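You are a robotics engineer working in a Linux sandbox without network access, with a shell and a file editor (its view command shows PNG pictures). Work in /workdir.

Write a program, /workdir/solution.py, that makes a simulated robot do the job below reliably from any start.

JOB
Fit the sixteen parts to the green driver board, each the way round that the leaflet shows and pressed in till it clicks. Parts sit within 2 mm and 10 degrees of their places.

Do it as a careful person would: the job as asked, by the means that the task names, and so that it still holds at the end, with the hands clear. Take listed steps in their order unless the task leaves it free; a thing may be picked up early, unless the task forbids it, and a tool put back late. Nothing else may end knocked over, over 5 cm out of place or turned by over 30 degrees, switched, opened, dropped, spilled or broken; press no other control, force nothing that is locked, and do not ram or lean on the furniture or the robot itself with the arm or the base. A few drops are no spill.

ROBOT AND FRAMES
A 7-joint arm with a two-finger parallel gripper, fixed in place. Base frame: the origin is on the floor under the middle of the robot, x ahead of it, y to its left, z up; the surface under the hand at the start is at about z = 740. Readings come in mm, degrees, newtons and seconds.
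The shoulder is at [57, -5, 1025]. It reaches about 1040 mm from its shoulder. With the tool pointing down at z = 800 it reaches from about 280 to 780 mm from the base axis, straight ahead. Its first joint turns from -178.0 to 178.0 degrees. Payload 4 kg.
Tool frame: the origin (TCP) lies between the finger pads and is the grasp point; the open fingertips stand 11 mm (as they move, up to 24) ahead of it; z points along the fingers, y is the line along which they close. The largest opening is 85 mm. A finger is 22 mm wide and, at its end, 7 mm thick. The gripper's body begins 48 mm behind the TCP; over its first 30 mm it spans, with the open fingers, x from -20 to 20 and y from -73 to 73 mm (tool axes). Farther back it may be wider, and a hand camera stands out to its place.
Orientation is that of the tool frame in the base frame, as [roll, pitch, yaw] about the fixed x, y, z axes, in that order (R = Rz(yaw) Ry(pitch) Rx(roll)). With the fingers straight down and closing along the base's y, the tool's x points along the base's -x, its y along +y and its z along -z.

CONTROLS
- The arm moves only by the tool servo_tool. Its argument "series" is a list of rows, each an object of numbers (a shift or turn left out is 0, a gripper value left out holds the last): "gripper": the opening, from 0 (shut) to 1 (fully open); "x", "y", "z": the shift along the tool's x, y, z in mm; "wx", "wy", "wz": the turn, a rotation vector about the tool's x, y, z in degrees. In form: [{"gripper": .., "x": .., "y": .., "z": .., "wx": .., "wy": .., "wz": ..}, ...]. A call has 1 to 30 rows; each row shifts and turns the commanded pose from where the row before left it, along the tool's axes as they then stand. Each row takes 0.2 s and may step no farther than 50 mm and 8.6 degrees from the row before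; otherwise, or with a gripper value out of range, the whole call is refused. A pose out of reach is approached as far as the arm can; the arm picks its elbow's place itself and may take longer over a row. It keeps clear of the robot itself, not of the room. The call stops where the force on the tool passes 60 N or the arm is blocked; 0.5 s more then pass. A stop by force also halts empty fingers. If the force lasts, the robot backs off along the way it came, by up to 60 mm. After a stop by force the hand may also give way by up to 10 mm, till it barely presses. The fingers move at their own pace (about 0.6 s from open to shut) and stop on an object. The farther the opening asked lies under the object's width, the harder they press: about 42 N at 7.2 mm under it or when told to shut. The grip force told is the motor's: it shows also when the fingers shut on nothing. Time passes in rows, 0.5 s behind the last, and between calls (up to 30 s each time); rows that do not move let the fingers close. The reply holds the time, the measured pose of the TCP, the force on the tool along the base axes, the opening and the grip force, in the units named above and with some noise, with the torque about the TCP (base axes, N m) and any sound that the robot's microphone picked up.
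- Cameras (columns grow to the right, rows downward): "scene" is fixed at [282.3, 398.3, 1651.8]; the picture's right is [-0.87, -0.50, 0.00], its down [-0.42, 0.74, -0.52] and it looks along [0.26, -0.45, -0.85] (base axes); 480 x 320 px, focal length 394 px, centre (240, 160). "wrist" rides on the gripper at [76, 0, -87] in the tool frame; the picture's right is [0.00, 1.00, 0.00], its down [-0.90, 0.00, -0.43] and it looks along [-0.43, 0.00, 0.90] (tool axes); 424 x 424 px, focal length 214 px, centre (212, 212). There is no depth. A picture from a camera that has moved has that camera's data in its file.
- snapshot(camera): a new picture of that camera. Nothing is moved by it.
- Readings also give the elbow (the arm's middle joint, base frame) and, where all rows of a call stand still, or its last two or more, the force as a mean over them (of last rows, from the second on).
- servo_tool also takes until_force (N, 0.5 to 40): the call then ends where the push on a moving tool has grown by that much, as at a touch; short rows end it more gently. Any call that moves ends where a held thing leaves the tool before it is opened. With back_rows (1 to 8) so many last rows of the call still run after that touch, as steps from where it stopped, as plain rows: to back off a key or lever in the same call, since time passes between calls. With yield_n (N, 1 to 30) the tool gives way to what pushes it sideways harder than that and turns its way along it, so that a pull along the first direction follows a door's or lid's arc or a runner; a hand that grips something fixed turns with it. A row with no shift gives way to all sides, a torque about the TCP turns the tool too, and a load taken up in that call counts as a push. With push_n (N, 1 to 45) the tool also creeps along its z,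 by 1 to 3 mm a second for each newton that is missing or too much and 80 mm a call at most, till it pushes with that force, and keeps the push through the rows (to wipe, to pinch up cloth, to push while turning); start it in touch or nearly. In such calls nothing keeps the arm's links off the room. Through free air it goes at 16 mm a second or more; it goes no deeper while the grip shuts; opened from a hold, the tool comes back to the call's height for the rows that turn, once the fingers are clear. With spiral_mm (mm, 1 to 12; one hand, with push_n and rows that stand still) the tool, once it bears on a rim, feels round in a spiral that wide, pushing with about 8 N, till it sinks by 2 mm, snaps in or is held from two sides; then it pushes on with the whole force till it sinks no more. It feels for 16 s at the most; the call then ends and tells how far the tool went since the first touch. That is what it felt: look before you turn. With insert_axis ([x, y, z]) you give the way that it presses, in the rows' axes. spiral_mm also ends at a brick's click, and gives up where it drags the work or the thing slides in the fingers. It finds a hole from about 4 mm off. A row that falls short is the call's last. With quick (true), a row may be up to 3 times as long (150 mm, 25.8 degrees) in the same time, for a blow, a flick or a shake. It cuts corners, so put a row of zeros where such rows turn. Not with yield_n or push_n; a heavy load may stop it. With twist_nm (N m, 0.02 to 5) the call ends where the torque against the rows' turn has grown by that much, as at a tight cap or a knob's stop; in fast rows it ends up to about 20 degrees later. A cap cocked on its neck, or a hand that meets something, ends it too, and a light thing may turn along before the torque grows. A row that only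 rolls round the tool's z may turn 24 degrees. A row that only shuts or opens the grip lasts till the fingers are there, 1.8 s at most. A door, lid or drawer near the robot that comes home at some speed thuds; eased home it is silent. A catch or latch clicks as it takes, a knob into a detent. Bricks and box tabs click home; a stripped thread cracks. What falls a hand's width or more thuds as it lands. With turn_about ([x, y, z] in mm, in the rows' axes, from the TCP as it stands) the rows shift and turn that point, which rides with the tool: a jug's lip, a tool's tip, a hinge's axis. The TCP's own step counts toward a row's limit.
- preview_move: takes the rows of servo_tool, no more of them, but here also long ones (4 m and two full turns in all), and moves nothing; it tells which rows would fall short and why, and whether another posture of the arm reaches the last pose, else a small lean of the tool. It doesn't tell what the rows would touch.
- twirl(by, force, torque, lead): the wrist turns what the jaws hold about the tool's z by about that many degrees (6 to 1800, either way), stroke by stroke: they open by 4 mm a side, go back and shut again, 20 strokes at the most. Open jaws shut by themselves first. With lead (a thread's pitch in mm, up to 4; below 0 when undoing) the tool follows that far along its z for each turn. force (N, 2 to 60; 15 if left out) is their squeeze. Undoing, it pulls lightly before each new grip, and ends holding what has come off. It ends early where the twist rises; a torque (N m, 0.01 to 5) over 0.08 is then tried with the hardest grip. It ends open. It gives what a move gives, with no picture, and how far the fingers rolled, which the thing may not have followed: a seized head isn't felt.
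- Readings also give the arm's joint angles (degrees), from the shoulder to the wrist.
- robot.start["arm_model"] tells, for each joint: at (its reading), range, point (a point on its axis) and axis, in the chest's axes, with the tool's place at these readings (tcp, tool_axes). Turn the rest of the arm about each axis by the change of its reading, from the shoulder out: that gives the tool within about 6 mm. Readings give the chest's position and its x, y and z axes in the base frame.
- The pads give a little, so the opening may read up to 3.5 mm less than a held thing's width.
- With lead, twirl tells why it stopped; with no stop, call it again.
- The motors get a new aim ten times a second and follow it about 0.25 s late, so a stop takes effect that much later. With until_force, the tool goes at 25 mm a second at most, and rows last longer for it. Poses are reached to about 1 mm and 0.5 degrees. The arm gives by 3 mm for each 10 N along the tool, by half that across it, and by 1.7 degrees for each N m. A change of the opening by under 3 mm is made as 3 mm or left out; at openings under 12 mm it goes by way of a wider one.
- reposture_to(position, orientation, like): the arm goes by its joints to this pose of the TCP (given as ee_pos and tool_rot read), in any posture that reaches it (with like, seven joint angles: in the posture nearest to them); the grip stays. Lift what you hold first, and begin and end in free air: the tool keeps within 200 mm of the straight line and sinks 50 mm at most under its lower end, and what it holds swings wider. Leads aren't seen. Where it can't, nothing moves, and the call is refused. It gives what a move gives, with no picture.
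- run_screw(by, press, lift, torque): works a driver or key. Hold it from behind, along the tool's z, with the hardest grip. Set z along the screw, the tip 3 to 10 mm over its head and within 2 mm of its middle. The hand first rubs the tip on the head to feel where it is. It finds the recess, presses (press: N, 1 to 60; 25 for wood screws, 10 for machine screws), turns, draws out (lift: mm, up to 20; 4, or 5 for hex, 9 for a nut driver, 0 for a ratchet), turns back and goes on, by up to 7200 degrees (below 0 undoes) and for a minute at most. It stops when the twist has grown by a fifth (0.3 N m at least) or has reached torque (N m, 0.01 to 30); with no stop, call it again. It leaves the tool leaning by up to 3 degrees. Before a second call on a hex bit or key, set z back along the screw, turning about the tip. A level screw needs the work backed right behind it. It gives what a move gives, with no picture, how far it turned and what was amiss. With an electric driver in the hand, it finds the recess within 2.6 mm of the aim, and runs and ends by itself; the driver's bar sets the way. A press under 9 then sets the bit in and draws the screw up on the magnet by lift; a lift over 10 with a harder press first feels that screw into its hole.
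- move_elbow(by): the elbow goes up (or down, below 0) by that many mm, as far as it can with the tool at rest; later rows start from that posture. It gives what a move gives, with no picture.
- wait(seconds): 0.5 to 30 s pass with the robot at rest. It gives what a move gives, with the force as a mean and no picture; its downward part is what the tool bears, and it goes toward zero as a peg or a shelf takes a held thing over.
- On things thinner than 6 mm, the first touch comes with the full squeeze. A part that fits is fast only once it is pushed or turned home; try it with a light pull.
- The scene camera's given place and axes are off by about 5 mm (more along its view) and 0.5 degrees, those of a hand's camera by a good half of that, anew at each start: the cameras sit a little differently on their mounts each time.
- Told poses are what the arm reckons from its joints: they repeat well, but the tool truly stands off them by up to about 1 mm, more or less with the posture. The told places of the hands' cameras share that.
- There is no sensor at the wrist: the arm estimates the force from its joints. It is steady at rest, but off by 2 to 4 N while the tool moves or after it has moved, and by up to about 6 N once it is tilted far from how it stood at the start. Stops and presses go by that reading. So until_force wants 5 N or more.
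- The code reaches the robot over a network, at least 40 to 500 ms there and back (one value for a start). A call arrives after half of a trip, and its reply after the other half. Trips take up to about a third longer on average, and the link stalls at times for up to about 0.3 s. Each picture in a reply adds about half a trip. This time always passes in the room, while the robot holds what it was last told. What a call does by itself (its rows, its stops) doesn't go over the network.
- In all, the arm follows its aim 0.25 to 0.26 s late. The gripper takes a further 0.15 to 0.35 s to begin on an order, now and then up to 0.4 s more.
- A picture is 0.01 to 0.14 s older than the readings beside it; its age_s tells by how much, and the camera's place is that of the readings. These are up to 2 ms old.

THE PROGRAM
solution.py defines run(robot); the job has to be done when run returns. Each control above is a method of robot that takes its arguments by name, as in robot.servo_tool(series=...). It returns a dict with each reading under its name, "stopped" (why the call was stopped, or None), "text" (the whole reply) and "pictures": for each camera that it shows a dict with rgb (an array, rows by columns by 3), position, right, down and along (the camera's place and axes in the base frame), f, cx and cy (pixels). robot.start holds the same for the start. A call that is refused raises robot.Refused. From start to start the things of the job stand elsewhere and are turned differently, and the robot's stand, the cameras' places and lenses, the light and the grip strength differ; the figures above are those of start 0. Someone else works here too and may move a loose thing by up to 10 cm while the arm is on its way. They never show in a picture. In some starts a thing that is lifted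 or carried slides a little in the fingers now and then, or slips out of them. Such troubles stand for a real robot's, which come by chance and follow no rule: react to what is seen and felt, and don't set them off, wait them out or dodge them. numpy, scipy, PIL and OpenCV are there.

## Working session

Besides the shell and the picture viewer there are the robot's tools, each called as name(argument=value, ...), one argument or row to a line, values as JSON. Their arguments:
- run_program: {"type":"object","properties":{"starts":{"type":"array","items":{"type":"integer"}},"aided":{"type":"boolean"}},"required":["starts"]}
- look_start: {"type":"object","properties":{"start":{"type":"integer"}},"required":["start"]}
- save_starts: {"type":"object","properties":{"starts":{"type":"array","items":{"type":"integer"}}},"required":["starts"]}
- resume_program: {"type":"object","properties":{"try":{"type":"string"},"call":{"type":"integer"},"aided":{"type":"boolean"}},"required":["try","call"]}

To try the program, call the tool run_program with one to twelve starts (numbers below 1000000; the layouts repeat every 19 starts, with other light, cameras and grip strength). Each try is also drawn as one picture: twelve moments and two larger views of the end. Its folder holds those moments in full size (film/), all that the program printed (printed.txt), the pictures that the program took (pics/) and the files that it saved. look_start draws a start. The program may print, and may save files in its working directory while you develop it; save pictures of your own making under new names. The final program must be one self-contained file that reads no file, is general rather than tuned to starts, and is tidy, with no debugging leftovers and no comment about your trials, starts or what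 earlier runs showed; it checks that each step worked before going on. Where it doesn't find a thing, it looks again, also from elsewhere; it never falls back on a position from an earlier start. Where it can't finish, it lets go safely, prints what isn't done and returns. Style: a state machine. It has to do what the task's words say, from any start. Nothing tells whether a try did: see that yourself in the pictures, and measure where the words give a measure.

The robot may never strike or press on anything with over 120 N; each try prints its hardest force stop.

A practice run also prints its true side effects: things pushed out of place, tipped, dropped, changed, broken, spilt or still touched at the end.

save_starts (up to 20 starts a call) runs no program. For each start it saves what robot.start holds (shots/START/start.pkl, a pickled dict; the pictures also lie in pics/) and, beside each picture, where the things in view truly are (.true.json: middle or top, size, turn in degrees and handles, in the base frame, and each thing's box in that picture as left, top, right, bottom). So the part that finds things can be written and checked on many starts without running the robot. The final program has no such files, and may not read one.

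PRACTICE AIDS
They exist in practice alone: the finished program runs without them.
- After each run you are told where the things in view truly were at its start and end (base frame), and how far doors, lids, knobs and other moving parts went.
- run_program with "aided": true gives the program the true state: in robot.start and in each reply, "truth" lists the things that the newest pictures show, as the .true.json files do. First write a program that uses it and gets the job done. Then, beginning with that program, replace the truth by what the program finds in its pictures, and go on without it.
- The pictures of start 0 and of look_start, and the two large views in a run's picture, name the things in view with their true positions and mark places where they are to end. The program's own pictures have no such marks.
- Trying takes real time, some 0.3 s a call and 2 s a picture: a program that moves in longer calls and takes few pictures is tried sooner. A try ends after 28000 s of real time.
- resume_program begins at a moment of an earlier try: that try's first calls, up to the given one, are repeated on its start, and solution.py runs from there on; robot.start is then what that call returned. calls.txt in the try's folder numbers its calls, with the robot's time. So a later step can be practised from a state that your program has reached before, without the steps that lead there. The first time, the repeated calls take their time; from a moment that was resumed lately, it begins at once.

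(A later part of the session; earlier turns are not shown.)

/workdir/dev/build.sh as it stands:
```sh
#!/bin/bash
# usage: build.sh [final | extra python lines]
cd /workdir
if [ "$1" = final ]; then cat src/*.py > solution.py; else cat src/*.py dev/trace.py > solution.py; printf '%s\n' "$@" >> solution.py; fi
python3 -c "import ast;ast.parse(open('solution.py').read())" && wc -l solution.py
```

```bash
cd /workdir && cat src/j_job.py
```

```text
# --------------------------------------------------------------------------- the job

SURVEY = [(550, 0, (-330, -60, 210, 480)), (650, 15, (360, 100, -160, -380)), (770, 25, (-260, -30, 200, 430))]
SURVEY_SHIFTS = [(0, 0, 1000), (-45, 70, 965), (-70, -60, 980), (-130, 20, 955)]
PROBES = [(0, 0), (0.7, 0), (-0.7, 0), (0, 0.7), (0, -0.7), (1.3, 0), (-1.3, 0)]
HOVER = 2.5
PICKS_PER_ROUND, ROUNDS = 12, 2


class Job:
    """A state machine: each state is a method that does one step, checks it and gives the next state."""

    def __init__(self, robot):
        self.arm = Arm(robot)
        self.board = self.ground = self.socket = self.part = self.hold = self.last_place = None
        self.loose, self.fitted, self.mirages = [], {}, []
        self.tries, self.surveys, self.round = collections.Counter(), 0, 1

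    # ---- what is known

    def bodies(self, without=None):
        """The shapes and poses of the sockets and of all parts but one."""
        return ([(s.shape, self.board @ s.mouth) for s in SOCKETS] + [(SHAPES[s.kind], self.board @ pose) for s, pose in self.fitted.items()]
                + [(p.shape, p.pose) for p in self.loose if p is not without])

    def obstacles(self, without=None):
        if self.ground is None:
            return Obstacles(Relief(np.full(Relief.SIZE, BOARD_TOP + 30, "f4")))
        return Obstacles(self.ground.relief.with_bodies([(BOARD_SHAPE, self.board)] + self.bodies(without)))

    def bedding(self):
        """The relief that loose parts rest on."""
        return self.ground.relief.with_bodies([(BOARD_SHAPE, self.board)] + self.bodies()[:len(SOCKETS) + len(self.fitted)])

    def evidences(self, views, without=None):
        bodies = self.bodies(without)
        return [Evidence(view, self.ground, self.board, bodies) for view in views]

    def missing(self):
        return collections.Counter(s.kind for s in SOCKETS if s not in self.fitted) - collections.Counter(p.kind for p in self.loose)

    def replace(self, old, new=None):
        self.loose = [p for p in self.loose if p is not old] + ([new] if new else [])
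        if old is self.part:
            self.part = new

    def spot_missing(self, views):
        """Adds the parts that these views show and that are not known yet."""
        def is_new(part):
            return not any(map(part.overlaps, self.loose)) and not any(
                kind == part.kind and np.linalg.norm(place - part.middle) < 12 for kind, place in self.mirages)

        while self.missing() and (found := spot_parts(self.evidences(views), self.missing(), self.ground, self.bedding(), is_new)):
            self.loose += found

    def study(self, part, views):
        """Sightings, the best first, of a loose part from the views that show its place."""
        evidences, bedding = showing(self.evidences(views, part), part.middle, 6), self.bedding()
        if not evidences:
            return []
        axes, middles, _ = search(part.kind, evidences, part.middle, bedding)
        axes, middles = np.vstack([axes, part.pose.R[None]]), np.vstack([middles, part.middle])
        return locate(part.kind, evidences, axes, middles, bedding, self.bodies(part))

    def track_board(self, views, others=(), rough=False):
        """Follows the board in new views. Tells whether it is there."""
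        others = [(p.shape, p.pose) for p in self.loose] + list(others)
        for softs in ((1.5, 1, 0.7, 0.7), (None, None, 2.2, 1.5, 1, 0.7, 0.7))[rough:]:
            board, _, misfit = fit_board(views, self.board, softs, self.fitted, others)
            if misfit < BOARD_MISFIT:
                self.board = board
                return True
        return False

    def track_held(self, view):
        """Follows the part in the fingers. Tells whether it is there."""
        if self.arm.gap < 2.5:
            return False
        part, moved = in_hand(self.socket.kind, self.evidences([view])[0], self.gripped, self.bodies())
        self.hold = view.tool.inv() @ part.pose
        if moved:
            self.gripped = self.hold
        return True

    def offset(self, pose):
        """A part's pose in the frame of the socket's mouth."""
        return (self.board @ Pose(self.twin, self.socket.mouth.t)).inv() @ pose

    # ---- looking

    def look_at(self, place, earlier=(), distance=110):
        """A view of a place from a new side, as a list; empty if the camera cannot get there."""
        obstacles = self.obstacles()
        pose = viewpoint(place, obstacles, self.arm.aim, earlier, distance)
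        return [self.arm.look()] if pose and self.arm.travel(pose, obstacles, gap=OPEN) else []

    def look_around(self, places, distance):
        views = []
        for place in places:
            views += self.look_at(place, views, distance)
        return views

    def look_over_board(self, count):
        return self.look_around([self.board @ (x, 0, 0) for x in np.linspace(-50, 50, count)], 160)

    def look_over_table(self):
        views, obstacles = [], self.obstacles()
        shift = np.array(SURVEY_SHIFTS[self.surveys % len(SURVEY_SHIFTS)])
        self.surveys += 1
        for x, lean, ys in SURVEY:
            for y in ys:
                axes = pointing_down(0, leaning(lean, 0))
                if self.arm.travel(Pose(axes, shift + (x, min(y, 480 - shift[1]), 0) - axes @ CAMERA_IN_TOOL.t), obstacles, gap=OPEN):
                    views.append(self.arm.look())
        return views

    # ---- states: finding things

    def survey(self):
        """Finds the tray, the leaflet, the board and the parts, and calibrates the camera's mount on the board."""
        views = self.look_over_table()
        board, tray = spot_board(views), find_tray(views)
        leaflet = tray and (find_leaflet(views, tray) or tray @ Pose(turn(LEAFLET_LEAN * Y), (TRAY_SHAPE.hi[0] + 20, 0, 0)))
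        if board and tray:
            self.board, self.ground = board, Ground(views, tray, leaflet)
            if near := self.look_over_board(5):
                board = fit_board(near, board, (None,), self.fitted)[0]
                self.board, self.arm.mount, misfit = fit_board(near + views, board, (None, None, 2.2, 1.5, 1, 0.7, 0.7), self.fitted, calibrate=True)
                if misfit < BOARD_MISFIT:
                    self.ground, self.loose = Ground(views, find_tray(views) or tray, leaflet), []
                    self.spot_missing(views + near)
                    return self.choose
        self.tries["survey"] += 1
        return self.survey if self.tries["survey"] < 5 else self.leave

    def choose(self):
        """Takes up the next empty socket in the leaflet's order, and a part for it."""
        waiting = [s for s in SOCKETS if s not in self.fitted and self.tries[s] < PICKS_PER_ROUND * self.round]
        if not waiting:
            return self.review
        if waiting[0] is not self.socket:
            self.socket, self.searches = waiting[0], 0
        parts = [p for p in self.loose if p.kind == self.socket.kind]
        if not parts:
            return self.seek
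        on_board = {p: (np.abs((self.board.inv() @ p.middle)[:2]) < BOARD_SHAPE.hi[:2]).all() for p in parts}
        self.part = min(parts, key=lambda p: (not on_board[p], np.linalg.norm(p.middle - self.arm.aim.t) + 300 * self.doubt() * RANDOM.random()))
        return self.inspect

    def doubt(self):
        """How much chance is let into the plans, so that what has failed is not done again the same way."""
        return min(1.5 * self.tries["failures", self.socket], 6)

    def failed(self, state):
        self.tries["failures", self.socket] += 1
        return state

    def seek(self):
        """Looks for a part that is not where it was: first around its last place, then all over the table."""
        self.searches += 1
        if self.last_place is not None:
            places = [self.last_place + turn(bearing * Z) @ X * 45 for bearing in (0, 120, 240)]
            views, self.last_place = self.look_around(places, 190), None
        elif self.searches < 8:
            views = self.look_over_table() + self.look_over_board(2)
            if not self.track_board(views, rough=True):
                return self.survey
            self.loose = [p for p in self.loose if (near := showing(self.evidences(views, p), p.middle, 3))
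                          and Sighting(p.kind, p.pose, None, 0.17, near, None).support > 0]
        else:
            self.tries[self.socket] = PICKS_PER_ROUND * self.round
            return self.choose
        self.spot_missing(views)
        return self.choose

    def inspect(self):
        """Looks at the part from several sides until it is sure how it lies, and at its neighbours with it."""
        if self.tries[self.socket] >= PICKS_PER_ROUND * self.round:
            return self.choose
        views = []
        for count in range(1, 7):
            views += self.look_at(self.part.middle, views)
            if count == 1:
                continue
            sightings = self.study(self.part, views)
            if not sightings or not sightings[0].is_real():
                self.mirages.append((self.part.kind, self.part.middle))
                self.last_place = self.part.middle
                self.replace(self.part)
                self.spot_missing(views)
                self.tries[self.socket] += 0.5
                return self.choose
            self.replace(self.part, sightings[0])
            if count == 2:
                self.spot_missing(views)
                for other in [p for p in self.loose if p is not self.part and np.linalg.norm(p.middle - self.part.middle) < 65]:
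                    if (seen := self.study(other, views)) and not seen[0].overlaps(self.part):
                        self.replace(other, seen[0] if seen[0].is_real() else None)
            elif lead(sightings) > 0.1 - 0.015 * (count - 3) and self.part.misfit < 0.45:
                break
        self.mirages = [m for m in self.mirages if m[0] != self.part.kind]
        return self.pick

    # ---- states: handling a part

    def pick(self):
        """Chooses a grasp, checks the part's place from just above it, and takes it."""
        self.tries[self.socket] += 1
        arm, part, obstacles = self.arm, self.part, self.obstacles(self.part)
        sunk = np.clip(self.bedding().clearance(part.pose @ part.shape.tips), -2, 2)
        part.pose = part.pose.shifted(-sunk * Z)
        self.plan = Plan(self.socket, self.board, obstacles)
        choice, rough = self.plan.first_grasp(part.pose, obstacles, self.doubt()), False
        if choice is None or self.tries["failures", self.socket] % 4 == 3:
            choice, rough = rough_grasp(part, obstacles, self.doubt()), True
            if choice is None or self.tries["failures", self.socket] % 4 == 2:
                return self.drag
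            self.failed(None)
        _, grasp, self.width, slack = choice
        tool = part.pose @ grasp
        fingers = tool @ hand_points(self.width, slack)[0]
        gap, self.away = obstacles.fine.clearance(fingers), unit(Z - tool.R[2, 1] * tool.R[:, 1])
        height = max((part.pose @ part.shape.tips)[:, 2].max() - fingers[:, 2].min() + 6, 14)
        if not arm.travel(tool.shifted(height * self.away), self.obstacles(), gap=self.width + 2 * slack):
            return self.failed(self.inspect)

        view, expected = arm.look(), part.pose.shifted(sunk / 2 * Z)
        prior = (expected, information(Pose(t=part.middle), expected.t, (0.8, 0.8, 0.5), (1.5, 1.5, 1.5)))
        seen = Sighting(part.kind, *refine(part.kind, [view], expected, self.bodies(part), prior=prior), self.evidences([view], part), None)
        if seen.support < 0.15 * part.support or np.linalg.norm(seen.middle - part.middle) > 4:
            return self.failed(self.inspect)

        tool = seen.pose @ grasp
        arm.reach(tool.shifted(height * self.away), rest=0)
        reached = arm.reach(tool.shifted(3 * self.away), rest=0)
        if reached and not arm.reach(tool.shifted(-(gap + 2 if gap < 1 else 0) * self.away), 0.7):
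            arm.shift(max(gap, 0.3) * self.away)
        if reached:
            tool = arm.measured()
            arm.open(0)
        gripped = reached and arm.gap > 2.5
        if not gripped:
            arm.open(self.width + 2 * slack)
        arm.shift(8 * self.away, 4, rest=0)
        arm.shift(24 * Z, rest=2)
        if not gripped:
            return self.failed(self.inspect)
        self.replace(part)
        self.last_place = part.middle
        hold = tool.inv() @ seen.pose
        hold = Pose(swing(hold.R @ grasp.R[:, 1], Y) @ hold.R, hold @ part.shape.middle) @ Pose(t=-part.shape.middle)
        self.hold = self.gripped = hold.shifted(-(hold @ grasp.t)[1] * Y)
        return self.put_aside if rough or not -3.2 < arm.gap - self.width < 2.2 else self.weigh

    def drag(self):
        """Slides a part that cannot be gripped to a better place, with the shut fingertips on its top."""
        arm, part, obstacles = self.arm, self.part, self.obstacles(self.part)
        points = part.pose @ lattice(part.shape.solids, 1.5)
        points = points[np.linalg.norm((points - part.pose @ weight_middle(part.kind))[:, :2], axis=1) < 4]
        tool = poking(points[points[:, 2].argmax()], obstacles, arm.aim.R)
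        shift = dragging(part, self.ground, obstacles, self.doubt())
        if tool and shift is not None and arm.travel(tool.shifted(12 * Z), self.obstacles(), gap=0):
            arm.follow([tool.shifted(-6 * Z)], 1.5, until_force=TOUCH)
            arm.shift(shift, 3, push_n=5, insert_axis=(arm.aim.R.T @ -Z).tolist())
            arm.withdraw(35 * Z)
            part.pose, part.middle = part.pose.shifted(shift / 2), part.middle + shift / 2
        return self.failed(self.inspect)

    def weigh(self):
        """Sees how the part sits in the fingers, and decides whether it can go in like that."""
        if not self.track_held(self.arm.look()):
            return self.lost
        obstacles = self.obstacles()
        cost, self.twin = self.plan.entry(self.hold, self.width, obstacles)
        if cost >= REGRASP:
            spots = free_spots(self.ground, obstacles, self.arm.aim.t)
            other, self.place = self.plan.staging(self.hold, self.width, spots, obstacles, self.doubt())
            if other < cost:
                return self.stage
        self.misses = 0
        return self.carry if np.isfinite(cost) else self.failed(self.put_aside)

    def load(self):
        return self.hold @ lattice(SHAPES[self.socket.kind].solids, 5)

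    def stage(self):
        """Sets the part down on another side, or turned, for a better grasp."""
        arm = self.arm
        if not arm.travel((self.place @ self.hold.inv()).shifted(14 * Z), self.obstacles(), self.load()):
            return self.failed(self.put_aside)
        view = arm.look()
        if not self.track_held(view):
            return self.lost
        return self.set_down(self.place @ self.hold.inv(), view)

    def put_aside(self):
        """Sets the part down as it hangs, on free ground."""
        arm, obstacles = self.arm, self.obstacles()
        if arm.gap > 2.5:
            tool = setting_down(arm.aim, self.load(), free_spots(self.ground, obstacles, arm.aim.t), self.width, obstacles)
            if arm.travel(tool.shifted(16 * Z), obstacles, self.load()):
                return self.set_down(tool, arm.look())
            self.tries["stuck"] += 1
            if arm.gap > 2.5:
                return self.put_aside if self.tries["stuck"] < 12 else self.leave
        return self.lost

    def set_down(self, tool, view):
        arm, kind = self.arm, self.socket.kind
        if arm.reach(tool.shifted(4 * Z), rest=0):
            arm.reach(tool.shifted(-4 * Z), 0.7)
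        if arm.gap < 2.5:
            return self.lost
        pose = arm.measured() @ self.hold
        arm.open(max(self.width, arm.gap) + 2 * WIDE)
        arm.withdraw(35 * unit(Z - tool.R[2, 1] * tool.R[:, 1]))
        self.part = Sighting(kind, pose, None, 0.17, self.evidences([view]), None)
        self.loose.append(self.part)
        self.hold = None
        return self.inspect

    def lost(self):
        """The part has left the fingers: it is looked for below them."""
        self.hold, self.last_place, self.searches = None, np.array([*(self.arm.aim @ (0, 0, 20))[:2], FOAM]), 0
        self.mirages = []
        self.arm.shift(max(BOARD_TOP + 85 - self.arm.aim.t[2], 0) * Z)
        return self.seek

    # ---- states: fitting a part

    def over_socket(self, height, probe=(0, 0)):
        """The tool pose that holds the part this high over its socket, moved by a probe towards and across the camera."""
        tool = self.board @ Pose(self.twin, self.socket.mouth.t + height * Z) @ self.hold.inv()
        across = tool.R[:, 1]
        return tool.shifted(probe[0] * np.cross(across, self.board.R[:, 2]) + probe[1] * across)

    def observe(self):
        """A view in which the held part and the board are followed, and the state to go to if one of them is gone."""
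        view = self.arm.look()
        if not self.track_held(view):
            return view, self.lost
        if not self.track_board([view], [(SHAPES[self.socket.kind], view.tool @ self.hold)]):
            return view, self.failed(self.resurvey)
        return view, None

    def resurvey(self):
        if self.hold:
            self.put_aside()
        return self.survey

    def carry(self):
        """Brings the part over its socket."""
        if not self.arm.travel(self.over_socket(30), self.obstacles(), self.load()):
            return self.failed(self.put_aside) if self.arm.gap > 2.5 else self.lost
        self.view, trouble = self.observe()
        return trouble or self.align

    def align(self):
        """Steers the pins to the socket's mouth by what the camera sees of both."""
        probe, shape = PROBES[self.misses % len(PROBES)], SHAPES[self.socket.kind]
        for _ in range(5):
            cost, twin = self.plan.entry(self.hold, self.width, self.obstacles())
            if not np.isfinite(cost) or not np.allclose(twin, self.twin):
                self.arm.shift(25 * Z)
                return self.failed(self.put_aside)
            self.arm.reach(self.over_socket(HOVER, probe), 5, rest=2)
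            self.view, trouble = self.observe()
            if trouble:
                self.arm.shift(25 * Z)
                return trouble
            pins = corners(shape.lo * (0.8, 0.8, 0), shape.hi * (0.8, 0.8, 0))
            error = (self.over_socket(HOVER, probe) @ self.hold) @ pins - (self.view.tool @ self.hold) @ pins
            if np.abs(error[:, :2]).max() < 0.3 and np.abs(error[:, 2]).max() < 1:
                break
        return self.insert

    def insert(self):
        """Lowers the pins into the socket, as far as they go without force."""
        arm, board = self.arm, self.board
        arm.reach(self.over_socket(-BARRIER - 0.4, PROBES[self.misses % len(PROBES)]), 0.8)
        view, trouble = self.observe()
        if trouble == self.lost:
            return trouble
        if not trouble and self.offset(view.tool @ self.hold).t[2] < -1.7:
            return self.release if self.socket.kind in MODULE_TOPS else self.seat
        self.misses += 1
        self.board = board
        if self.misses > len(PROBES):
            arm.withdraw(30 * Z)
            return self.failed(self.put_aside)
        arm.shift((BARRIER + HOVER) * Z, 2, rest=2)
        self.view, trouble = self.observe()
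        return trouble or self.align

    def seat(self):
        """Pushes the gripped part home."""
        down = -self.board.R[:, 2]
        if any(self.arm.push(down, force) for force in (24, 31)):
            self.tries["clicked", self.socket] = 1
        self.arm.push(down, 2, 8)
        return self.release

    def release(self):
        arm = self.arm
        arm.open(arm.gap + 3.5)
        arm.withdraw(self.board.R[:, 2] * (SHAPES[self.socket.kind].hi[2] + 12))
        self.hold, self.presses = None, 0
        return self.verify

    def verify(self):
        """Looks whether the part is home, still stands proud in its socket or has fallen over."""
        arm, socket, kind = self.arm, self.socket, self.socket.kind
        arm.open(45)
        views, clicked = [arm.look()], self.tries["clicked", socket]
        for _ in range(3):
            poses = [self.board @ Pose(self.twin, socket.mouth.t - depth * Z) for depth in (6, BARRIER)]
            self.track_board(views, [(SHAPES[kind], poses[not clicked])])
            evidences, options = self.evidences(views), []
            for depth in (6, BARRIER):
                pose = self.board @ Pose(self.twin, socket.mouth.t - depth * Z)
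                prior = (pose, information(pose, pose.t, (0.5, 0.5, 3), (6, 6, 2)))
                options.append(Sighting(kind, *refine(kind, views, pose, self.bodies(), prior=prior), evidences, None))
            part = max(options, key=lambda s: s.rating)
            offset = self.offset(part.pose)
            inside = part.support > 0 and part.misfit < 0.6 and np.linalg.norm(offset.t[:2]) < 1.6 and offset.t[2] < -1.2 and offset.angle_to(Pose()) < 11
            if inside and offset.t[2] < -4.3 and (clicked or self.presses >= 2):
                self.fitted[socket] = Pose(self.twin, socket.home.t)
                return self.choose
            if inside and self.presses < 3 and (not clicked or len(views) > 2):
                self.part = part
                return self.press
            views += self.look_at(part.middle, views)
        self.part, self.tries["clicked", socket] = part, 0
        self.loose.append(part)
        return self.failed(self.inspect)

    def press(self):
        """Presses the part home with the shut fingertips."""
        arm, kind, down = self.arm, self.socket.kind, -self.board.R[:, 2]
        top = self.board @ (self.socket.mouth.t + self.twin @ MODULE_TOPS.get(kind, (0, 0, SHAPES[kind].hi[2])) - 6 * Z)
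        tool = poking(top, self.obstacles(), arm.aim.R)
        self.presses += 1
        self.loose.append(self.part)
        ready = tool and arm.travel(tool.shifted(-16 * down), self.obstacles(), gap=0, margin=6)
        self.loose.pop()
        if ready:
            arm.follow([tool.shifted(-5 * down)], 3, until_force=TOUCH)
            if any(arm.push(down, force) for force in (22, 28 + 4 * self.presses)):
                self.tries["clicked", self.socket] = 1
            arm.withdraw(-40 * down)
        return self.verify

    # ---- states: ending

    def review(self):
        """Looks the board over, and goes back to sockets that are still empty."""
        self.round += 1
        return self.choose if len(self.fitted) < len(SOCKETS) and self.round <= ROUNDS else self.leave

    def leave(self):
        """Lets go, takes the hand clear and tells what is not done."""
        arm = self.arm
        if self.hold and arm.gap > 2.5:
            arm.shift(-90 * Z, 4, until_force=TOUCH)
            arm.open(arm.gap + 2 * WIDE)
        arm.shift(max(BOARD_TOP + 130 - arm.aim.t[2], 0) * Z)
        arm.open(OPEN)
        left = [s.kind for s in SOCKETS if s not in self.fitted]
        print("Not fitted: " + ", ".join(left) + "." if left else "All sixteen parts are fitted.")


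def run(robot):
    state = Job(robot).survey
    while state:
        state = state()
```

```bash
cd /workdir && cat dev/trace.py dev/x_scan.py dev/lib.py
```

```text
# ======== development trace
import pickle, time, traceback, sys
LOG=open('x.txt','w');np.set_printoptions(precision=1,suppress=True,linewidth=200)
def say(*a): print(*a,file=LOG,flush=True)
class Spy:
    def __init__(s,r): s.r,s.start,s.Refused,s.n,s.pics=r,r.start,r.Refused,globals().get('CALL0',0),0
    def __getattr__(s,name):
        def f(**k):
            s.n+=1;o=getattr(s.r,name)(**k)
            if name=='snapshot':
                s.pics+=1;s.truth=o.get('truth')
                if o.get('heard'): say('    #%d snap heard'%s.n,o['heard'])
                return o
            if name=='preview_move': s.text=o['text'];return o
            st=(o['stopped'] or '').replace('; the commanded pose is now the measured one','').replace('the force on the tool changed by as much as was asked','TOUCH').split('; the comm')[0]
            if st or o.get('heard') or name=='reposture_to' or 'push_n' in k: say('    #%d'%s.n,name[:5],{a:b for a,b in k.items() if a in('push_n','spiral_mm')} or '',np.array(o['ee_pos']),'F',np.array(o['force']),'gap',o['finger_gap'],st,o.get('heard') or '')
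            s.last=o;return o
        return f
EV=[]
def P(p): return (p.R,p.t)
def wrap(owner,name,after):
    f=owner[name] if isinstance(owner,dict) else getattr(owner,name)
    def g(*a,**k):
        r=f(*a,**k);after(r,*a,**k);return r
    owner.__setitem__(name,g) if isinstance(owner,dict) else setattr(owner,name,g)
G=globals()
def tl(R): return '%+d'%(angle_between(R[:,2],-Z)*np.sign(R[2,0]+1e-6))
def _look(v,arm): v.n=arm.robot.n;v.force=arm.reply['force'];EV.append(('view',v.n,arm.gap,P(arm.mount),arm.robot.truth))
wrap(Arm,'look',_look)
def _study(r,job,part,views):
    if r: b=r[0];say('   study',part.kind,len(views),b.middle,'tilt%d'%angle_between(b.pose.R[:,2],Z),'sup%d mis%.2f lead%.2f so%.2f'%(b.support,b.misfit,lead(r),b.stands_out()));EV.append(('study',[v.n for v in views],b.kind,P(b.pose)))
wrap(Job,'study',_study)
def _inhand(r,kind,ev,hold,others):
    h=ev.view.tool.inv()@r[0].pose;m=SHAPES[kind].middle
    say('   #%d hand'%ev.view.n,h@m-hold@m,turn_of(h.R@hold.R.T),'sup%d mis%.2f'%(r[0].support,r[0].misfit),'gap',ev.view.gap,'MOVED' if r[1] else '');EV.append(('hand',ev.view.n,kind,P(r[0].pose),P(hold)))
wrap(G,'in_hand',_inhand)
def _fb(r,views,board,softs,*a,**k):
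    if views: EV.append(('board',[v.n for v in views],P(r[0]),P(board),r[2]))
    d=r[0].t-board.t;w=turn_of(r[0].R@board.R.T)
    if len(views)>1 or r[2]>.33 or np.linalg.norm(d)>1.2 or np.linalg.norm(w)>1: say('   board',len(views),d,w,'mis%.2f'%r[2])
wrap(G,'fit_board',_fb)
def _obs(r,job):
    if not r[1]: o=job.offset(r[0].tool@job.hold);say('      offset',np.round(o.t,2).tolist(),turn_of(o.R),'F',np.array(job.arm.reply['force']));EV.append(('offset',r[0].n,job.socket.kind,P(o),job.misses,P(job.board@Pose(job.twin,job.socket.mouth.t)),P(r[0].tool)))
wrap(Job,'observe',_obs)
wrap(Plan,'first_grasp',lambda r,pl,pose,*a:say('   grasp',r and ('%.1f w%.1f s%.1f tilt%s'%(r[0],r[2],r[3],tl((pose@r[1]).R)))))
wrap(G,'rough_grasp',lambda r,part,*a:say('   rough',r and ('%.1f w%.1f tilt%s'%(r[0],r[2],tl((part.pose@r[1]).R)))))
wrap(Plan,'staging',lambda r,pl,hold,*a:say('   staging %.1f'%r[0],r[1] and (r[1].t,'down',-r[1].R[2],tl((r[1]@hold.inv()).R))))
wrap(G,'spot_parts',lambda r,*a:r and say('   spotted',[(p.kind[:6],p.middle.round().astype(int).tolist()) for p in r]))
wrap(Arm,'can_follow',lambda r,arm,poses:r or say('   cannot',arm.aim.t,tl(arm.aim.R),np.array(arm.reply['joint angles']),'->',poses[-1].t,tl(poses[-1].R),arm.robot.text[17:90]))
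_S=Sighting.__init__
def _sight(s,*a):
    _S(s,*a);who=sys._getframe(1).f_code.co_name
    if who in('pick','verify'):
        j=sys._getframe(1).f_locals['self'];EV.append((who,[v.n for v in s.views],s.kind,P(s.pose)))
        say('   #%d seen'%s.views[-1].n,*((s.middle-j.part.middle,) if who=='pick' else (j.offset(s.pose).t,turn_of(j.offset(s.pose).R))),'sup%d mis%.2f'%(s.support,s.misfit))
Sighting.__init__=_sight
def light(p): return p and (p.kind,P(p.pose),p.support,p.misfit)
def run(robot):
    spy=Spy(robot);job=Job(spy);state=job.survey;t0=time.time();STATES={}
    if 'RESTORE' in G: state=RESTORE(job)
    try:
        while state:
            if state.__name__=='choose':
                STATES[spy.n]=dict(board=P(job.board),mount=P(job.arm.mount),aim=P(job.arm.aim),loose=[light(p) for p in job.loose],fitted={SOCKETS.index(s):P(p) for s,p in job.fitted.items()},
                    tray=P(job.ground.tray),leaflet=P(job.ground.leaflet));STATES['ground']=(job.ground.open,job.ground.relief.heights.astype('i2'))
            say('#%d t%d %s'%(spy.n,job.arm.reply['t'],state.__name__.upper()),(job.socket.kind,SOCKETS.index(job.socket)) if state.__name__ in('inspect','seek') else '')
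            state=state()
            if 'HOOK' in G: state=HOOK(job,state)
            if time.time()-t0>G.get('BUDGET',3000) and state and state.__name__ in('choose','inspect','seek','survey'): say('OUT OF TIME');state=job.leave
            pickle.dump((EV,STATES),open('ev.pkl','wb'))
    except Exception: say(traceback.format_exc());print(traceback.format_exc()[-600:])
    print('fitted',len(job.fitted),'calls',spy.n,'pics',spy.pics,'real %d cpu %d sim %d'%(time.time()-t0,time.process_time(),job.arm.reply['t']),'fails',{SOCKETS.index(k[1]):v for k,v in job.tries.items() if isinstance(k,tuple) and k[0]=='failures' and v})
ONLY={}
def scan(job):
    arm=job.arm;hold=job.prior;so=job.socket;B=job.board;kind=so.kind;res=[]
    def probe(dx,dy,tag):
        g=B@Pose(job.twin,so.mouth.t+(dx,dy,2.2))@hold.inv();arm.reach(g,3,rest=2);h=(B@so.mouth).inv()@(arm.measured()@hold)
        free=arm.reach(g.shifted(-7.2*Z),.8,rest=1);v=arm.look();o=(B@so.mouth).inv()@(v.tool@hold)
        b,_,mis=fit_board([v],B,(1.5,1,.7,.7),job.fitted,[(SHAPES[kind],v.tool@hold)]);o2=(b@so.mouth).inv()@(v.tool@hold);t=[x for x in arm.robot.truth or [] if np.linalg.norm(np.array(x['centre'])-v.tool@hold@SHAPES[kind].middle)<9]
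        say('   scan #%d'%v.n,'hover',np.round(h.t[:2],2),'stop',np.round(o.t,2).tolist(),'vs board',np.round(o2.t,2).tolist(),turn_of(b.R@B.R.T),'FREE' if free else '',t and t[0]['foot_top_z'])
        EV.append(('scan',v.n,kind,P(o),P(b),P(hold),P(h),free));res.append((o.t[2],h.t[0],h.t[1]))
        arm.follow([Pose(g.R,(*arm.aim.t[:2],g.t[2]))],2,rest=1)
    for dx in (0,.5,-.5,1,-1,1.5,-1.5,2.2,-2.2): probe(dx,0,'x')
    r=np.array(res);bx=r[r[:,0]<r[:,0].min()+.7,1].mean()
    for dy in (.7,-.7,1.4,-1.4,2.1,-2.1): probe(bx,dy,'y')
    r=np.array(res);deep=r[r[:,0]<r[:,0].min()+.7];bx,by=deep[:,1].mean(),deep[:,2].mean();say('   best',bx,by,r[:,0].min())
    job.hold=hold;v=arm.look();job.track_board([v],[(SHAPES[kind],v.tool@hold)]);B=job.board
    g=B@Pose(job.twin,so.mouth.t+(bx,by,2.2))@hold.inv();arm.reach(g,3,rest=2);arm.trim(g,hold.t);say('   trimmed',((B@so.mouth).inv()@(arm.measured()@hold)).t)
    arm.shift(-7.2*Z,.8,until_force=TOUCH);say('   down',((B@so.mouth).inv()@(arm.measured()@hold)).t)
    return job.release if kind in MODULE_TOPS else job.seat
def HOOK(job,state):
    n=state and state.__name__
    if n=='choose' and not hasattr(job,'only'):
        job.only=min(PLAN,key=lambda k:np.linalg.norm(np.array(k)-job.board.t[:2]));job.only=PLAN[job.only];say('ONLY',job.only)
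        for i,s in enumerate(SOCKETS):
            if i not in job.only: job.tries[s]=99
    if n=='weigh': job.prior=job.gripped;EV.append(('prior',job.arm.robot.n,job.socket.kind,P(job.prior),P(job.part.pose) if job.part else None))
    if n=='align' and not job.tries['scanned',job.socket]:
        job.tries['scanned',job.socket]=1
        f=lambda:scan(job);f.__name__='scan';return f
    return state
import glob,os,pickle,json,sys,time
os.environ.setdefault('OPENBLAS_NUM_THREADS','1')
for _f in sorted(glob.glob('/workdir/src/*.py')): exec(compile(open(_f).read(),_f,'exec'))
def overlay(view,shape,pose,half=36,scale=4,col=(255,255,0),rot=False):
    uv,_=view.project(pose@shape.middle);l,t=(uv-half).astype(int)
    pad=cv2.copyMakeBorder(view.rgb,200,200,200,200,0);l=int(np.clip(l,-190,540));t=int(np.clip(t,-190,540))
    im=cv2.resize((255*(pad[t+200:t+200+2*half,l+200:l+200+2*half]/255.)**.8).astype('u1'),None,fx=scale,fy=scale,interpolation=cv2.INTER_CUBIC)
    class V:pass
    v=Lens(view.camera,view.f*scale,(1,1));v.centre=(view.centre-(l,t))*scale
    lab,_=shape.draw(v,pose,(0,0,im.shape[1],im.shape[0]))
    rnd=np.array([s.form=='round' for s in shape.solids]+[False])[lab//FACES]&(lab%FACES>1);lab=np.where(rnd,lab//FACES*FACES+2,lab)
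    pins=np.array([bool(s.pins) for s in shape.solids]+[False])[lab//FACES];lab=np.where(pins,lab//FACES*FACES,lab)
    e=(lab!=np.roll(lab,1,0))|(lab!=np.roll(lab,1,1));im[e]=(im[e]*.5+np.array(col)*.5).astype('u1')
    return im[::-1,::-1] if rot else im
def sheet(ims,n,name,size=None):
    if size: ims=[cv2.resize(i,(size,size),interpolation=cv2.INTER_AREA) if i.shape[:2]!=(size,size) else i for i in ims]
    ims=list(ims)+[ims[0]*0]*(-len(ims)%n)
    cv2.imwrite(f'/workdir/pics/{name}.png',np.vstack([np.hstack(ims[i:i+n]) for i in range(0,len(ims),n)])[...,::-1])
def text(im,s,y=12):
    im=np.ascontiguousarray(im);cv2.putText(im,s,(2,y),0,.42,(0,0,0),3);cv2.putText(im,s,(2,y),0,.42,(255,255,255),1);return im
np.set_printoptions(precision=2,suppress=True,linewidth=170)
def load(d):
    D=pickle.load(open(d+'/log.pkl','rb'))
    for l in D['log']:
        if l['pic']['rgb'].ndim<3: l['pic']['rgb']=cv2.imdecode(l['pic']['rgb'],1)
    return D
def mosaic(views,z,x0=380,x1=1000,y0=-560,y1=700,s=1.2):
    yy,xx=np.meshgrid(np.arange(y1,y0,-1/s),np.arange(x1,x0,-1/s));W=np.dstack([xx,yy,xx*0+z]);best=xx*0;out=np.zeros((*xx.shape,3),'u1')
    for v in views:
        uv,d=v.project(W);u,w=(uv-.5).astype('f4').transpose(2,0,1)
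        ok=cv2.remap((~grow(np.isfinite(v.fingers),6)).astype('u1'),u,w,0)>0;sc=ok/np.linalg.norm(W-v.camera.t,axis=-1)
        m=sc>best;out[m]=cv2.remap(v.rgb,u,w,cv2.INTER_CUBIC)[m];best=np.maximum(best,sc)
    return out
DATA={int(d.split('start')[1]):d for d in glob.glob('/workdir/runs/00[789]_start*')}
KIND={'controller module':'controller','pulse timer chip':'chip','power module':'power module','capacitor':'capacitor','motor driver':'driver','terminal plug':'plug','relay':'relay','red fuse':'red fuse','yellow fuse':'yellow fuse'}
def pmap(f,xs):
    import multiprocessing as mp
    with mp.get_context('fork').Pool(2) as p: return p.map(f,xs,1)
def pk(p): return (p.R,p.t)
def outline(view,bodies,scale=2,im=None,col=(255,255,0)):
    if im is None: im=cv2.resize((255*(view.rgb/255.)**.8).astype('u1'),None,fx=scale,fy=scale,interpolation=cv2.INTER_CUBIC)
    v=Lens(view.camera,view.f*scale,im.shape[1::-1]);v.centre=view.centre*scale
    for sh,p in bodies:
        w=sh.window(v,p,2)
        if w is None: continue
        m=(sh.draw(v,p,w)[0]>=0).astype('u1');e=m>cv2.erode(m,np.ones((3,3),'u1'));c=im[w[1]:w[3],w[0]:w[2]];c[e]=(c[e]*.4+np.array(col)*.6).astype('u1')
    return im
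def calib(s,_c={}):
    if not _c:_c.update(pickle.load(open('/workdir/dev/cal2.pkl','rb')))
    return [Pose(*p) for p in _c[s]]
def world(s):
    D=load(DATA[s]);b,m=calib(s);vs=[View(l['pic'],l['gap'],m) for l in D['log'] if l['tag']=='survey'];T=find_tray(vs);G=Ground(vs,T,find_leaflet(vs,T))
    socks=[(k.shape,b@k.mouth) for k in SOCKETS];rel=G.relief.with_bodies([(BOARD_SHAPE,b)]+socks);close={}
    for l in D['log']:
        if isinstance(l['tag'],tuple): close.setdefault(l['tag'],[]).append(View(l['pic'],l['gap'],m))
    return D,b,vs,G,socks,rel,close
def instances(kind):
    M={}
    for o in pickle.load(open('/workdir/dev/inst.pkl','rb')):
        if o['k']==kind:
            m=M.setdefault(o['s'],calib(o['s'])[1]);yield o,[View({**p,'rgb':cv2.imdecode(p['rgb'],1)},g,m) for p,g in o['views']],Pose(*o['pose'])
class Run:
    "a traced run: views by call number, estimates, truth"
    def __init__(s,d):
        s.d='/workdir/runs/'+d;s.EV,s.S=pickle.load(open(s.d+'/ev.pkl','rb'));s.V={e[1]:e for e in s.EV if e[0]=='view'};s.mounts={}
        s.F=dict(zip([int(l.split()[0]) for l in open(s.d+'/calls.txt') if l.strip().endswith('snapshot')],sorted(glob.glob(s.d+'/pics/*_wrist.png'),key=lambda f:int(f.split('/')[-1].split('_')[0]))[1:]))
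    def view(s,n):
        j=json.load(open(s.F[n][:-3]+'json'));j=j.get('camera',j);j['rgb']=cv2.imread(s.F[n])[...,::-1].copy()
        e=s.V[n];m=s.mounts.setdefault(e[3][1].tobytes(),Pose(*e[3]));v=View(j,e[2],m);v.n=n;return v
    def get(s,tag,n): return [e for e in s.EV if e[0]==tag and (e[1]==n or isinstance(e[1],list) and e[1][-1]==n)]
    def truth(s,n,name): return [t for t in s.V[n][4] or [] if KIND.get(t['name'],t['name'])==name]
    def state(s,n): return s.S[max(k for k in s.S if k!='ground' and k<=n)]
```

```bash
cd /workdir && dev/build.sh "BUDGET=800" "PLAN={(587,144):[0,4,8],(644,37):[1,3,14],(590,87):[0,2,12],(597,-59):[3,5,9],(619,142):[1,13,15],(587,-11):[0,6,10]}" "$(cat dev/x_scan.py)"
```

```text
2185 solution.py
```

run_program(
  starts=[1,3,7,8,9,10],
  aided=true,
)

```text
start 1: the simulator could not run this start; take another

start 3: the program ran to its end; ended at 145 s after 92 calls; force stops 0; side effects: none; picture: runs/021_start3/film.png
truly, at the start (base frame, mm): driver board middle [642.0, 37.0, 761.0], turned 178.0 degrees; controller module middle [767.0, 169.0, 756.0], turned -102.0 degrees; pulse timer chip middle [851.0, 312.0, 745.0], turned 81.0 degrees; power module middle [769.0, -152.0, 764.0], turned -71.0 degrees; capacitor middle [623.0, -94.0, 763.0], turned -178.0 degrees; motor driver middle [693.0, 166.0, 759.0], turned 30.0 degrees; terminal plug middle [531.0, 160.0, 759.0], turned 72.0 degrees; motor driver middle [634.0, 413.0, 759.0], turned 157.0 degrees; terminal plug middle [516.0, 283.0, 759.0], turned 43.0 degrees; motor driver middle [494.0, 325.0, 750.0], turned -169.0 degrees; terminal plug middle [611.0, 355.0, 765.0], turned -173.0 degrees; motor driver middle [572.0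, 332.0, 765.0], turned -165.0 degrees; terminal plug middle [574.0, 408.0, 757.0], turned 68.0 degrees; relay middle [721.0, -102.0, 771.0], turned 49.0 degrees; red fuse middle [685.0, -277.0, 751.0], turned -172.0 degrees; relay middle [751.0, -327.0, 746.0], turned -87.0 degrees
truly, at the end (base frame, mm): driver board middle [642.0, 37.0, 761.0], turned 178.0 degrees; controller module middle [767.0, 169.0, 756.0], turned -102.0 degrees; pulse timer chip middle [398.0, 353.0, 748.0], turned -135.0 degrees; capacitor middle [623.0, -94.0, 763.0], turned -178.0 degrees; motor driver middle [693.0, 166.0, 759.0], turned 30.0 degrees; terminal plug middle [531.0, 160.0, 759.0], turned 72.0 degrees; motor driver middle [634.0, 413.0, 759.0], turned 157.0 degrees; terminal plug middle [516.0, 283.0, 759.0], turned 43.0 degrees; motor driver middle [494.0, 325.0, 750.0], turned -169.0 degrees; terminal plug middle [611.0, 355.0, 765.0], turned -173.0 degrees; motor driver middle [572.0, 332.0, 765.0], turned -165.0 degrees; terminal plug middle [574.0, 408.0, 757.0], turned 68.0 degrees; relay middle [721.0, -102.0, 771.0], turned 49.0 degrees; relay middle [751.0, -327.0, 746.0], turned -87.0 degrees; driver project board middle [655.0, 65.0, 751.0], turned -90.0 degrees
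Not fitted: controller, chip, capacitor, power module, driver, driver, driver, driver, plug, plug, plug, plug, yellow fuse, red fuse, relay, relay.
fitted 0 calls 92 pics 26 real 1017 cpu 150 sim 145 fails {}

start 7: the program ran to its end; ended at 262 s after 172 calls; force stops 0; side effects: none; picture: runs/021_start7/film.png
truly, at the start (base frame, mm): driver board middle [590.0, 88.0, 761.0], turned 24.0 degrees; controller module middle [663.0, 280.0, 762.0], turned -65.0 degrees; pulse timer chip middle [658.0, 429.0, 750.0], turned -86.0 degrees; power module middle [743.0, -79.0, 759.0], turned 3.0 degrees; capacitor middle [729.0, -276.0, 757.0], turned 180.0 degrees; motor driver middle [782.0, 207.0, 759.0], turned -126.0 degrees; terminal plug middle [783.0, 337.0, 755.0], turned 95.0 degrees; motor driver middle [715.0, 398.0, 763.0], turned -172.0 degrees; terminal plug middle [570.0, 328.0, 765.0], turned -123.0 degrees; motor driver middle [487.0, 364.0, 747.0], turned -120.0 degrees; terminal plug middle [473.0, 300.0, 750.0], turned -107.0 degrees; motor driver middle [620.0, 408.0, 759.0], turned -53.0 degrees; terminal plug middle [524.0, 379.0, 759.0], turned -173.0 degrees; relay middle [761.0, 1.0, 765.0], turned -69.0 degrees; red fuse middle [521.0, -126.0, 751.0], turned -90.0 degrees; relay middle [646.0, -230.0, 771.0], turned 7.0 degrees
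truly, at the end (base frame, mm): driver board middle [590.0, 87.0, 761.0], turned 24.0 degrees; controller module middle [495.0, 92.0, 780.0], turned 23.0 degrees; pulse timer chip middle [658.0, 430.0, 750.0], turned -86.0 degrees; power module middle [743.0, -80.0, 759.0], turned 3.0 degrees; capacitor middle [730.0, -276.0, 757.0], turned 180.0 degrees; motor driver middle [782.0, 206.0, 759.0], turned -126.0 degrees; terminal plug middle [783.0, 337.0, 755.0], turned 95.0 degrees; motor driver middle [715.0, 398.0, 763.0], turned -173.0 degrees; terminal plug middle [570.0, 328.0, 765.0], turned -123.0 degrees; motor driver middle [487.0, 364.0, 747.0], turned -120.0 degrees; terminal plug middle [473.0, 300.0, 750.0], turned -107.0 degrees; motor driver middle [620.0, 407.0, 759.0], turned -53.0 degrees; terminal plug middle [524.0, 378.0, 759.0], turned -173.0 degrees; relay middle [761.0, 0.0, 765.0], turned -69.0 degrees; red fuse middle [521.0, -127.0, 751.0], turned -90.0 degrees; relay middle [646.0, -231.0, 771.0], turned 7.0 degrees
Not fitted: controller, chip, capacitor, power module, driver, driver, driver, driver, plug, plug, plug, plug, yellow fuse, red fuse, relay, relay.
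fitted 0 calls 172 pics 45 real 1204 cpu 136 sim 262 fails {0: 1}

start 8: the program ran to its end; ended at 86 s after 55 calls; force stops 0; side effects: none; picture: runs/021_start8/film.png
truly, at the start (base frame, mm): driver board middle [597.0, -60.0, 760.0], turned 180.0 degrees; controller module middle [757.0, 51.0, 756.0], turned -165.0 degrees; pulse timer chip middle [640.0, 63.0, 754.0], turned 172.0 degrees; power module middle [767.0, -61.0, 759.0], turned -139.0 degrees; capacitor middle [480.0, -268.0, 748.0], turned 176.0 degrees; motor driver middle [831.0, 92.0, 747.0], turned 179.0 degrees; terminal plug middle [565.0, 163.0, 759.0], turned 143.0 degrees; motor driver middle [797.0, 308.0, 759.0], turned -72.0 degrees; terminal plug middle [604.0, 286.0, 765.0], turned 79.0 degrees; motor driver middle [590.0, 198.0, 765.0], turned -68.0 degrees; terminal plug middle [571.0, 301.0, 765.0], turned 146.0 degrees; motor driver middle [531.0, 287.0, 759.0], turned -106.0 degrees; terminal plug middle [577.0, 359.0, 759.0], turned -7.0 degrees; relay middle [756.0, -162.0, 771.0], turned -1.0 degrees; red fuse middle [568.0, -174.0, 751.0], turned -115.0 degrees; relay middle [629.0, -354.0, 746.0], turned 11.0 degrees
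truly, at the end (base frame, mm): driver board middle [597.0, -60.0, 760.0], turned 180.0 degrees; controller module middle [757.0, 51.0, 756.0], turned -165.0 degrees; pulse timer chip middle [640.0, 63.0, 754.0], turned 172.0 degrees; power module middle [767.0, -61.0, 759.0], turned -139.0 degrees; capacitor middle [480.0, -268.0, 748.0], turned 176.0 degrees; motor driver middle [831.0, 92.0, 747.0], turned 179.0 degrees; terminal plug middle [565.0, 163.0, 759.0], turned 143.0 degrees; motor driver middle [797.0, 308.0, 759.0], turned -72.0 degrees; terminal plug middle [604.0, 286.0, 765.0], turned 79.0 degrees; motor driver middle [590.0, 198.0, 765.0], turned -68.0 degrees; terminal plug middle [571.0, 301.0, 765.0], turned 146.0 degrees; motor driver middle [531.0, 287.0, 759.0], turned -106.0 degrees; terminal plug middle [577.0, 359.0, 759.0], turned -7.0 degrees; relay middle [756.0, -162.0, 771.0], turned -1.0 degrees; red fuse middle [568.0, -174.0, 751.0], turned -115.0 degrees; relay middle [629.0, -354.0, 746.0], turned 11.0 degrees
Not fitted: controller, chip, capacitor, power module, driver, driver, driver, driver, plug, plug, plug, plug, yellow fuse, red fuse, relay, relay.
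fitted 0 calls 55 pics 18 real 950 cpu 139 sim 86 fails {}

start 9: the program ran to its end; ended at 246 s after 162 calls; force stops 0; side effects: none; picture: runs/021_start9/film.png
truly, at the start (base frame, mm): driver board middle [620.0, 142.0, 761.0], turned -14.0 degrees; controller module middle [729.0, 317.0, 759.0], turned 177.0 degrees; pulse timer chip middle [789.0, 414.0, 754.0], turned 124.0 degrees; power module middle [774.0, -38.0, 763.0], turned -9.0 degrees; capacitor middle [520.0, -62.0, 757.0], turned -153.0 degrees; motor driver middle [788.0, 311.0, 759.0], turned 158.0 degrees; terminal plug middle [637.0, 302.0, 757.0], turned 108.0 degrees; motor driver middle [799.0, 545.0, 747.0], turned 61.0 degrees; terminal plug middle [560.0, 504.0, 757.0], turned -85.0 degrees; motor driver middle [516.0, 462.0, 759.0], turned -44.0 degrees; terminal plug middle [617.0, 403.0, 765.0], turned 37.0 degrees; motor driver middle [620.0, 443.0, 765.0], turned 97.0 degrees; terminal plug middle [482.0, 348.0, 750.0], turned 172.0 degrees; relay middle [790.0, 64.0, 765.0], turned -175.0 degrees; red fuse middle [583.0, -9.0, 757.0], turned -57.0 degrees; relay middle [574.0, -215.0, 746.0], turned -122.0 degrees
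truly, at the end (base frame, mm): driver board middle [620.0, 142.0, 761.0], turned -14.0 degrees; controller module middle [729.0, 317.0, 759.0], turned 177.0 degrees; pulse timer chip middle [604.0, 191.0, 779.0], turned -14.0 degrees; power module middle [774.0, -38.0, 763.0], turned -9.0 degrees; capacitor middle [520.0, -62.0, 757.0], turned -153.0 degrees; motor driver middle [788.0, 311.0, 759.0], turned 158.0 degrees; terminal plug middle [637.0, 302.0, 757.0], turned 108.0 degrees; terminal plug middle [560.0, 504.0, 757.0], turned -85.0 degrees; motor driver middle [516.0, 462.0, 759.0], turned -44.0 degrees; terminal plug middle [617.0, 403.0, 765.0], turned 37.0 degrees; motor driver middle [620.0, 443.0, 765.0], turned 97.0 degrees; terminal plug middle [482.0, 348.0, 750.0], turned 172.0 degrees; relay middle [790.0, 64.0, 765.0], turned -175.0 degrees; red fuse middle [583.0, -9.0, 757.0], turned -57.0 degrees; relay middle [574.0, -215.0, 746.0], turned -122.0 degrees; yellow fuse middle [756.0, -174.0, 751.0], turned -54.0 degrees
Not fitted: controller, chip, capacitor, power module, driver, driver, driver, driver, plug, plug, plug, plug, yellow fuse, red fuse, relay, relay.
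fitted 0 calls 162 pics 46 real 1148 cpu 155 sim 246 fails {1: 1}

start 10: the program ran to its end; ended at 79 s after 62 calls; force stops 0; side effects: none; picture: runs/021_start10/film.png
truly, at the start (base frame, mm): driver board middle [587.0, -12.0, 760.0], turned -166.0 degrees; controller module middle [740.0, 166.0, 762.0], turned -84.0 degrees; pulse timer chip middle [649.0, 254.0, 760.0], turned -83.0 degrees; power module middle [749.0, -245.0, 765.0], turned 0.0 degrees; capacitor middle [658.0, -322.0, 763.0], turned 24.0 degrees; motor driver middle [794.0, 163.0, 759.0], turned 107.0 degrees; terminal plug middle [778.0, 194.0, 759.0], turned 168.0 degrees; motor driver middle [705.0, 309.0, 759.0], turned 141.0 degrees; terminal plug middle [597.0, 285.0, 765.0], turned 21.0 degrees; motor driver middle [598.0, 159.0, 765.0], turned -16.0 degrees; terminal plug middle [505.0, 156.0, 759.0], turned -133.0 degrees; motor driver middle [474.0, 221.0, 750.0], turned 170.0 degrees; terminal plug middle [523.0, 204.0, 759.0], turned 43.0 degrees; relay middle [793.0, 63.0, 765.0], turned 25.0 degrees; red fuse middle [644.0, -336.0, 757.0], turned 119.0 degrees; relay middle [630.0, -187.0, 765.0], turned -15.0 degrees
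truly, at the end (base frame, mm): driver board middle [587.0, -12.0, 760.0], turned -166.0 degrees; controller module middle [740.0, 166.0, 762.0], turned -84.0 degrees; pulse timer chip middle [649.0, 254.0, 760.0], turned -83.0 degrees; power module middle [749.0, -245.0, 765.0], turned 0.0 degrees; capacitor middle [658.0, -322.0, 763.0], turned 24.0 degrees; motor driver middle [794.0, 163.0, 759.0], turned 107.0 degrees; terminal plug middle [778.0, 194.0, 759.0], turned 168.0 degrees; motor driver middle [705.0, 309.0, 759.0], turned 141.0 degrees; terminal plug middle [597.0, 285.0, 765.0], turned 21.0 degrees; motor driver middle [598.0, 159.0, 765.0], turned -16.0 degrees; terminal plug middle [505.0, 156.0, 759.0], turned -133.0 degrees; motor driver middle [474.0, 221.0, 750.0], turned 170.0 degrees; relay middle [793.0, 63.0, 765.0], turned 25.0 degrees; red fuse middle [644.0, -336.0, 757.0], turned 119.0 degrees; relay middle [630.0, -187.0, 765.0], turned -15.0 degrees; yellow fuse middle [633.0, -246.0, 757.0], turned 28.0 degrees
Not fitted: controller, chip, capacitor, power module, driver, driver, driver, driver, plug, plug, plug, plug, yellow fuse, red fuse, relay, relay.
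fitted 0 calls 62 pics 24 real 949 cpu 148 sim 78 fails {}
```

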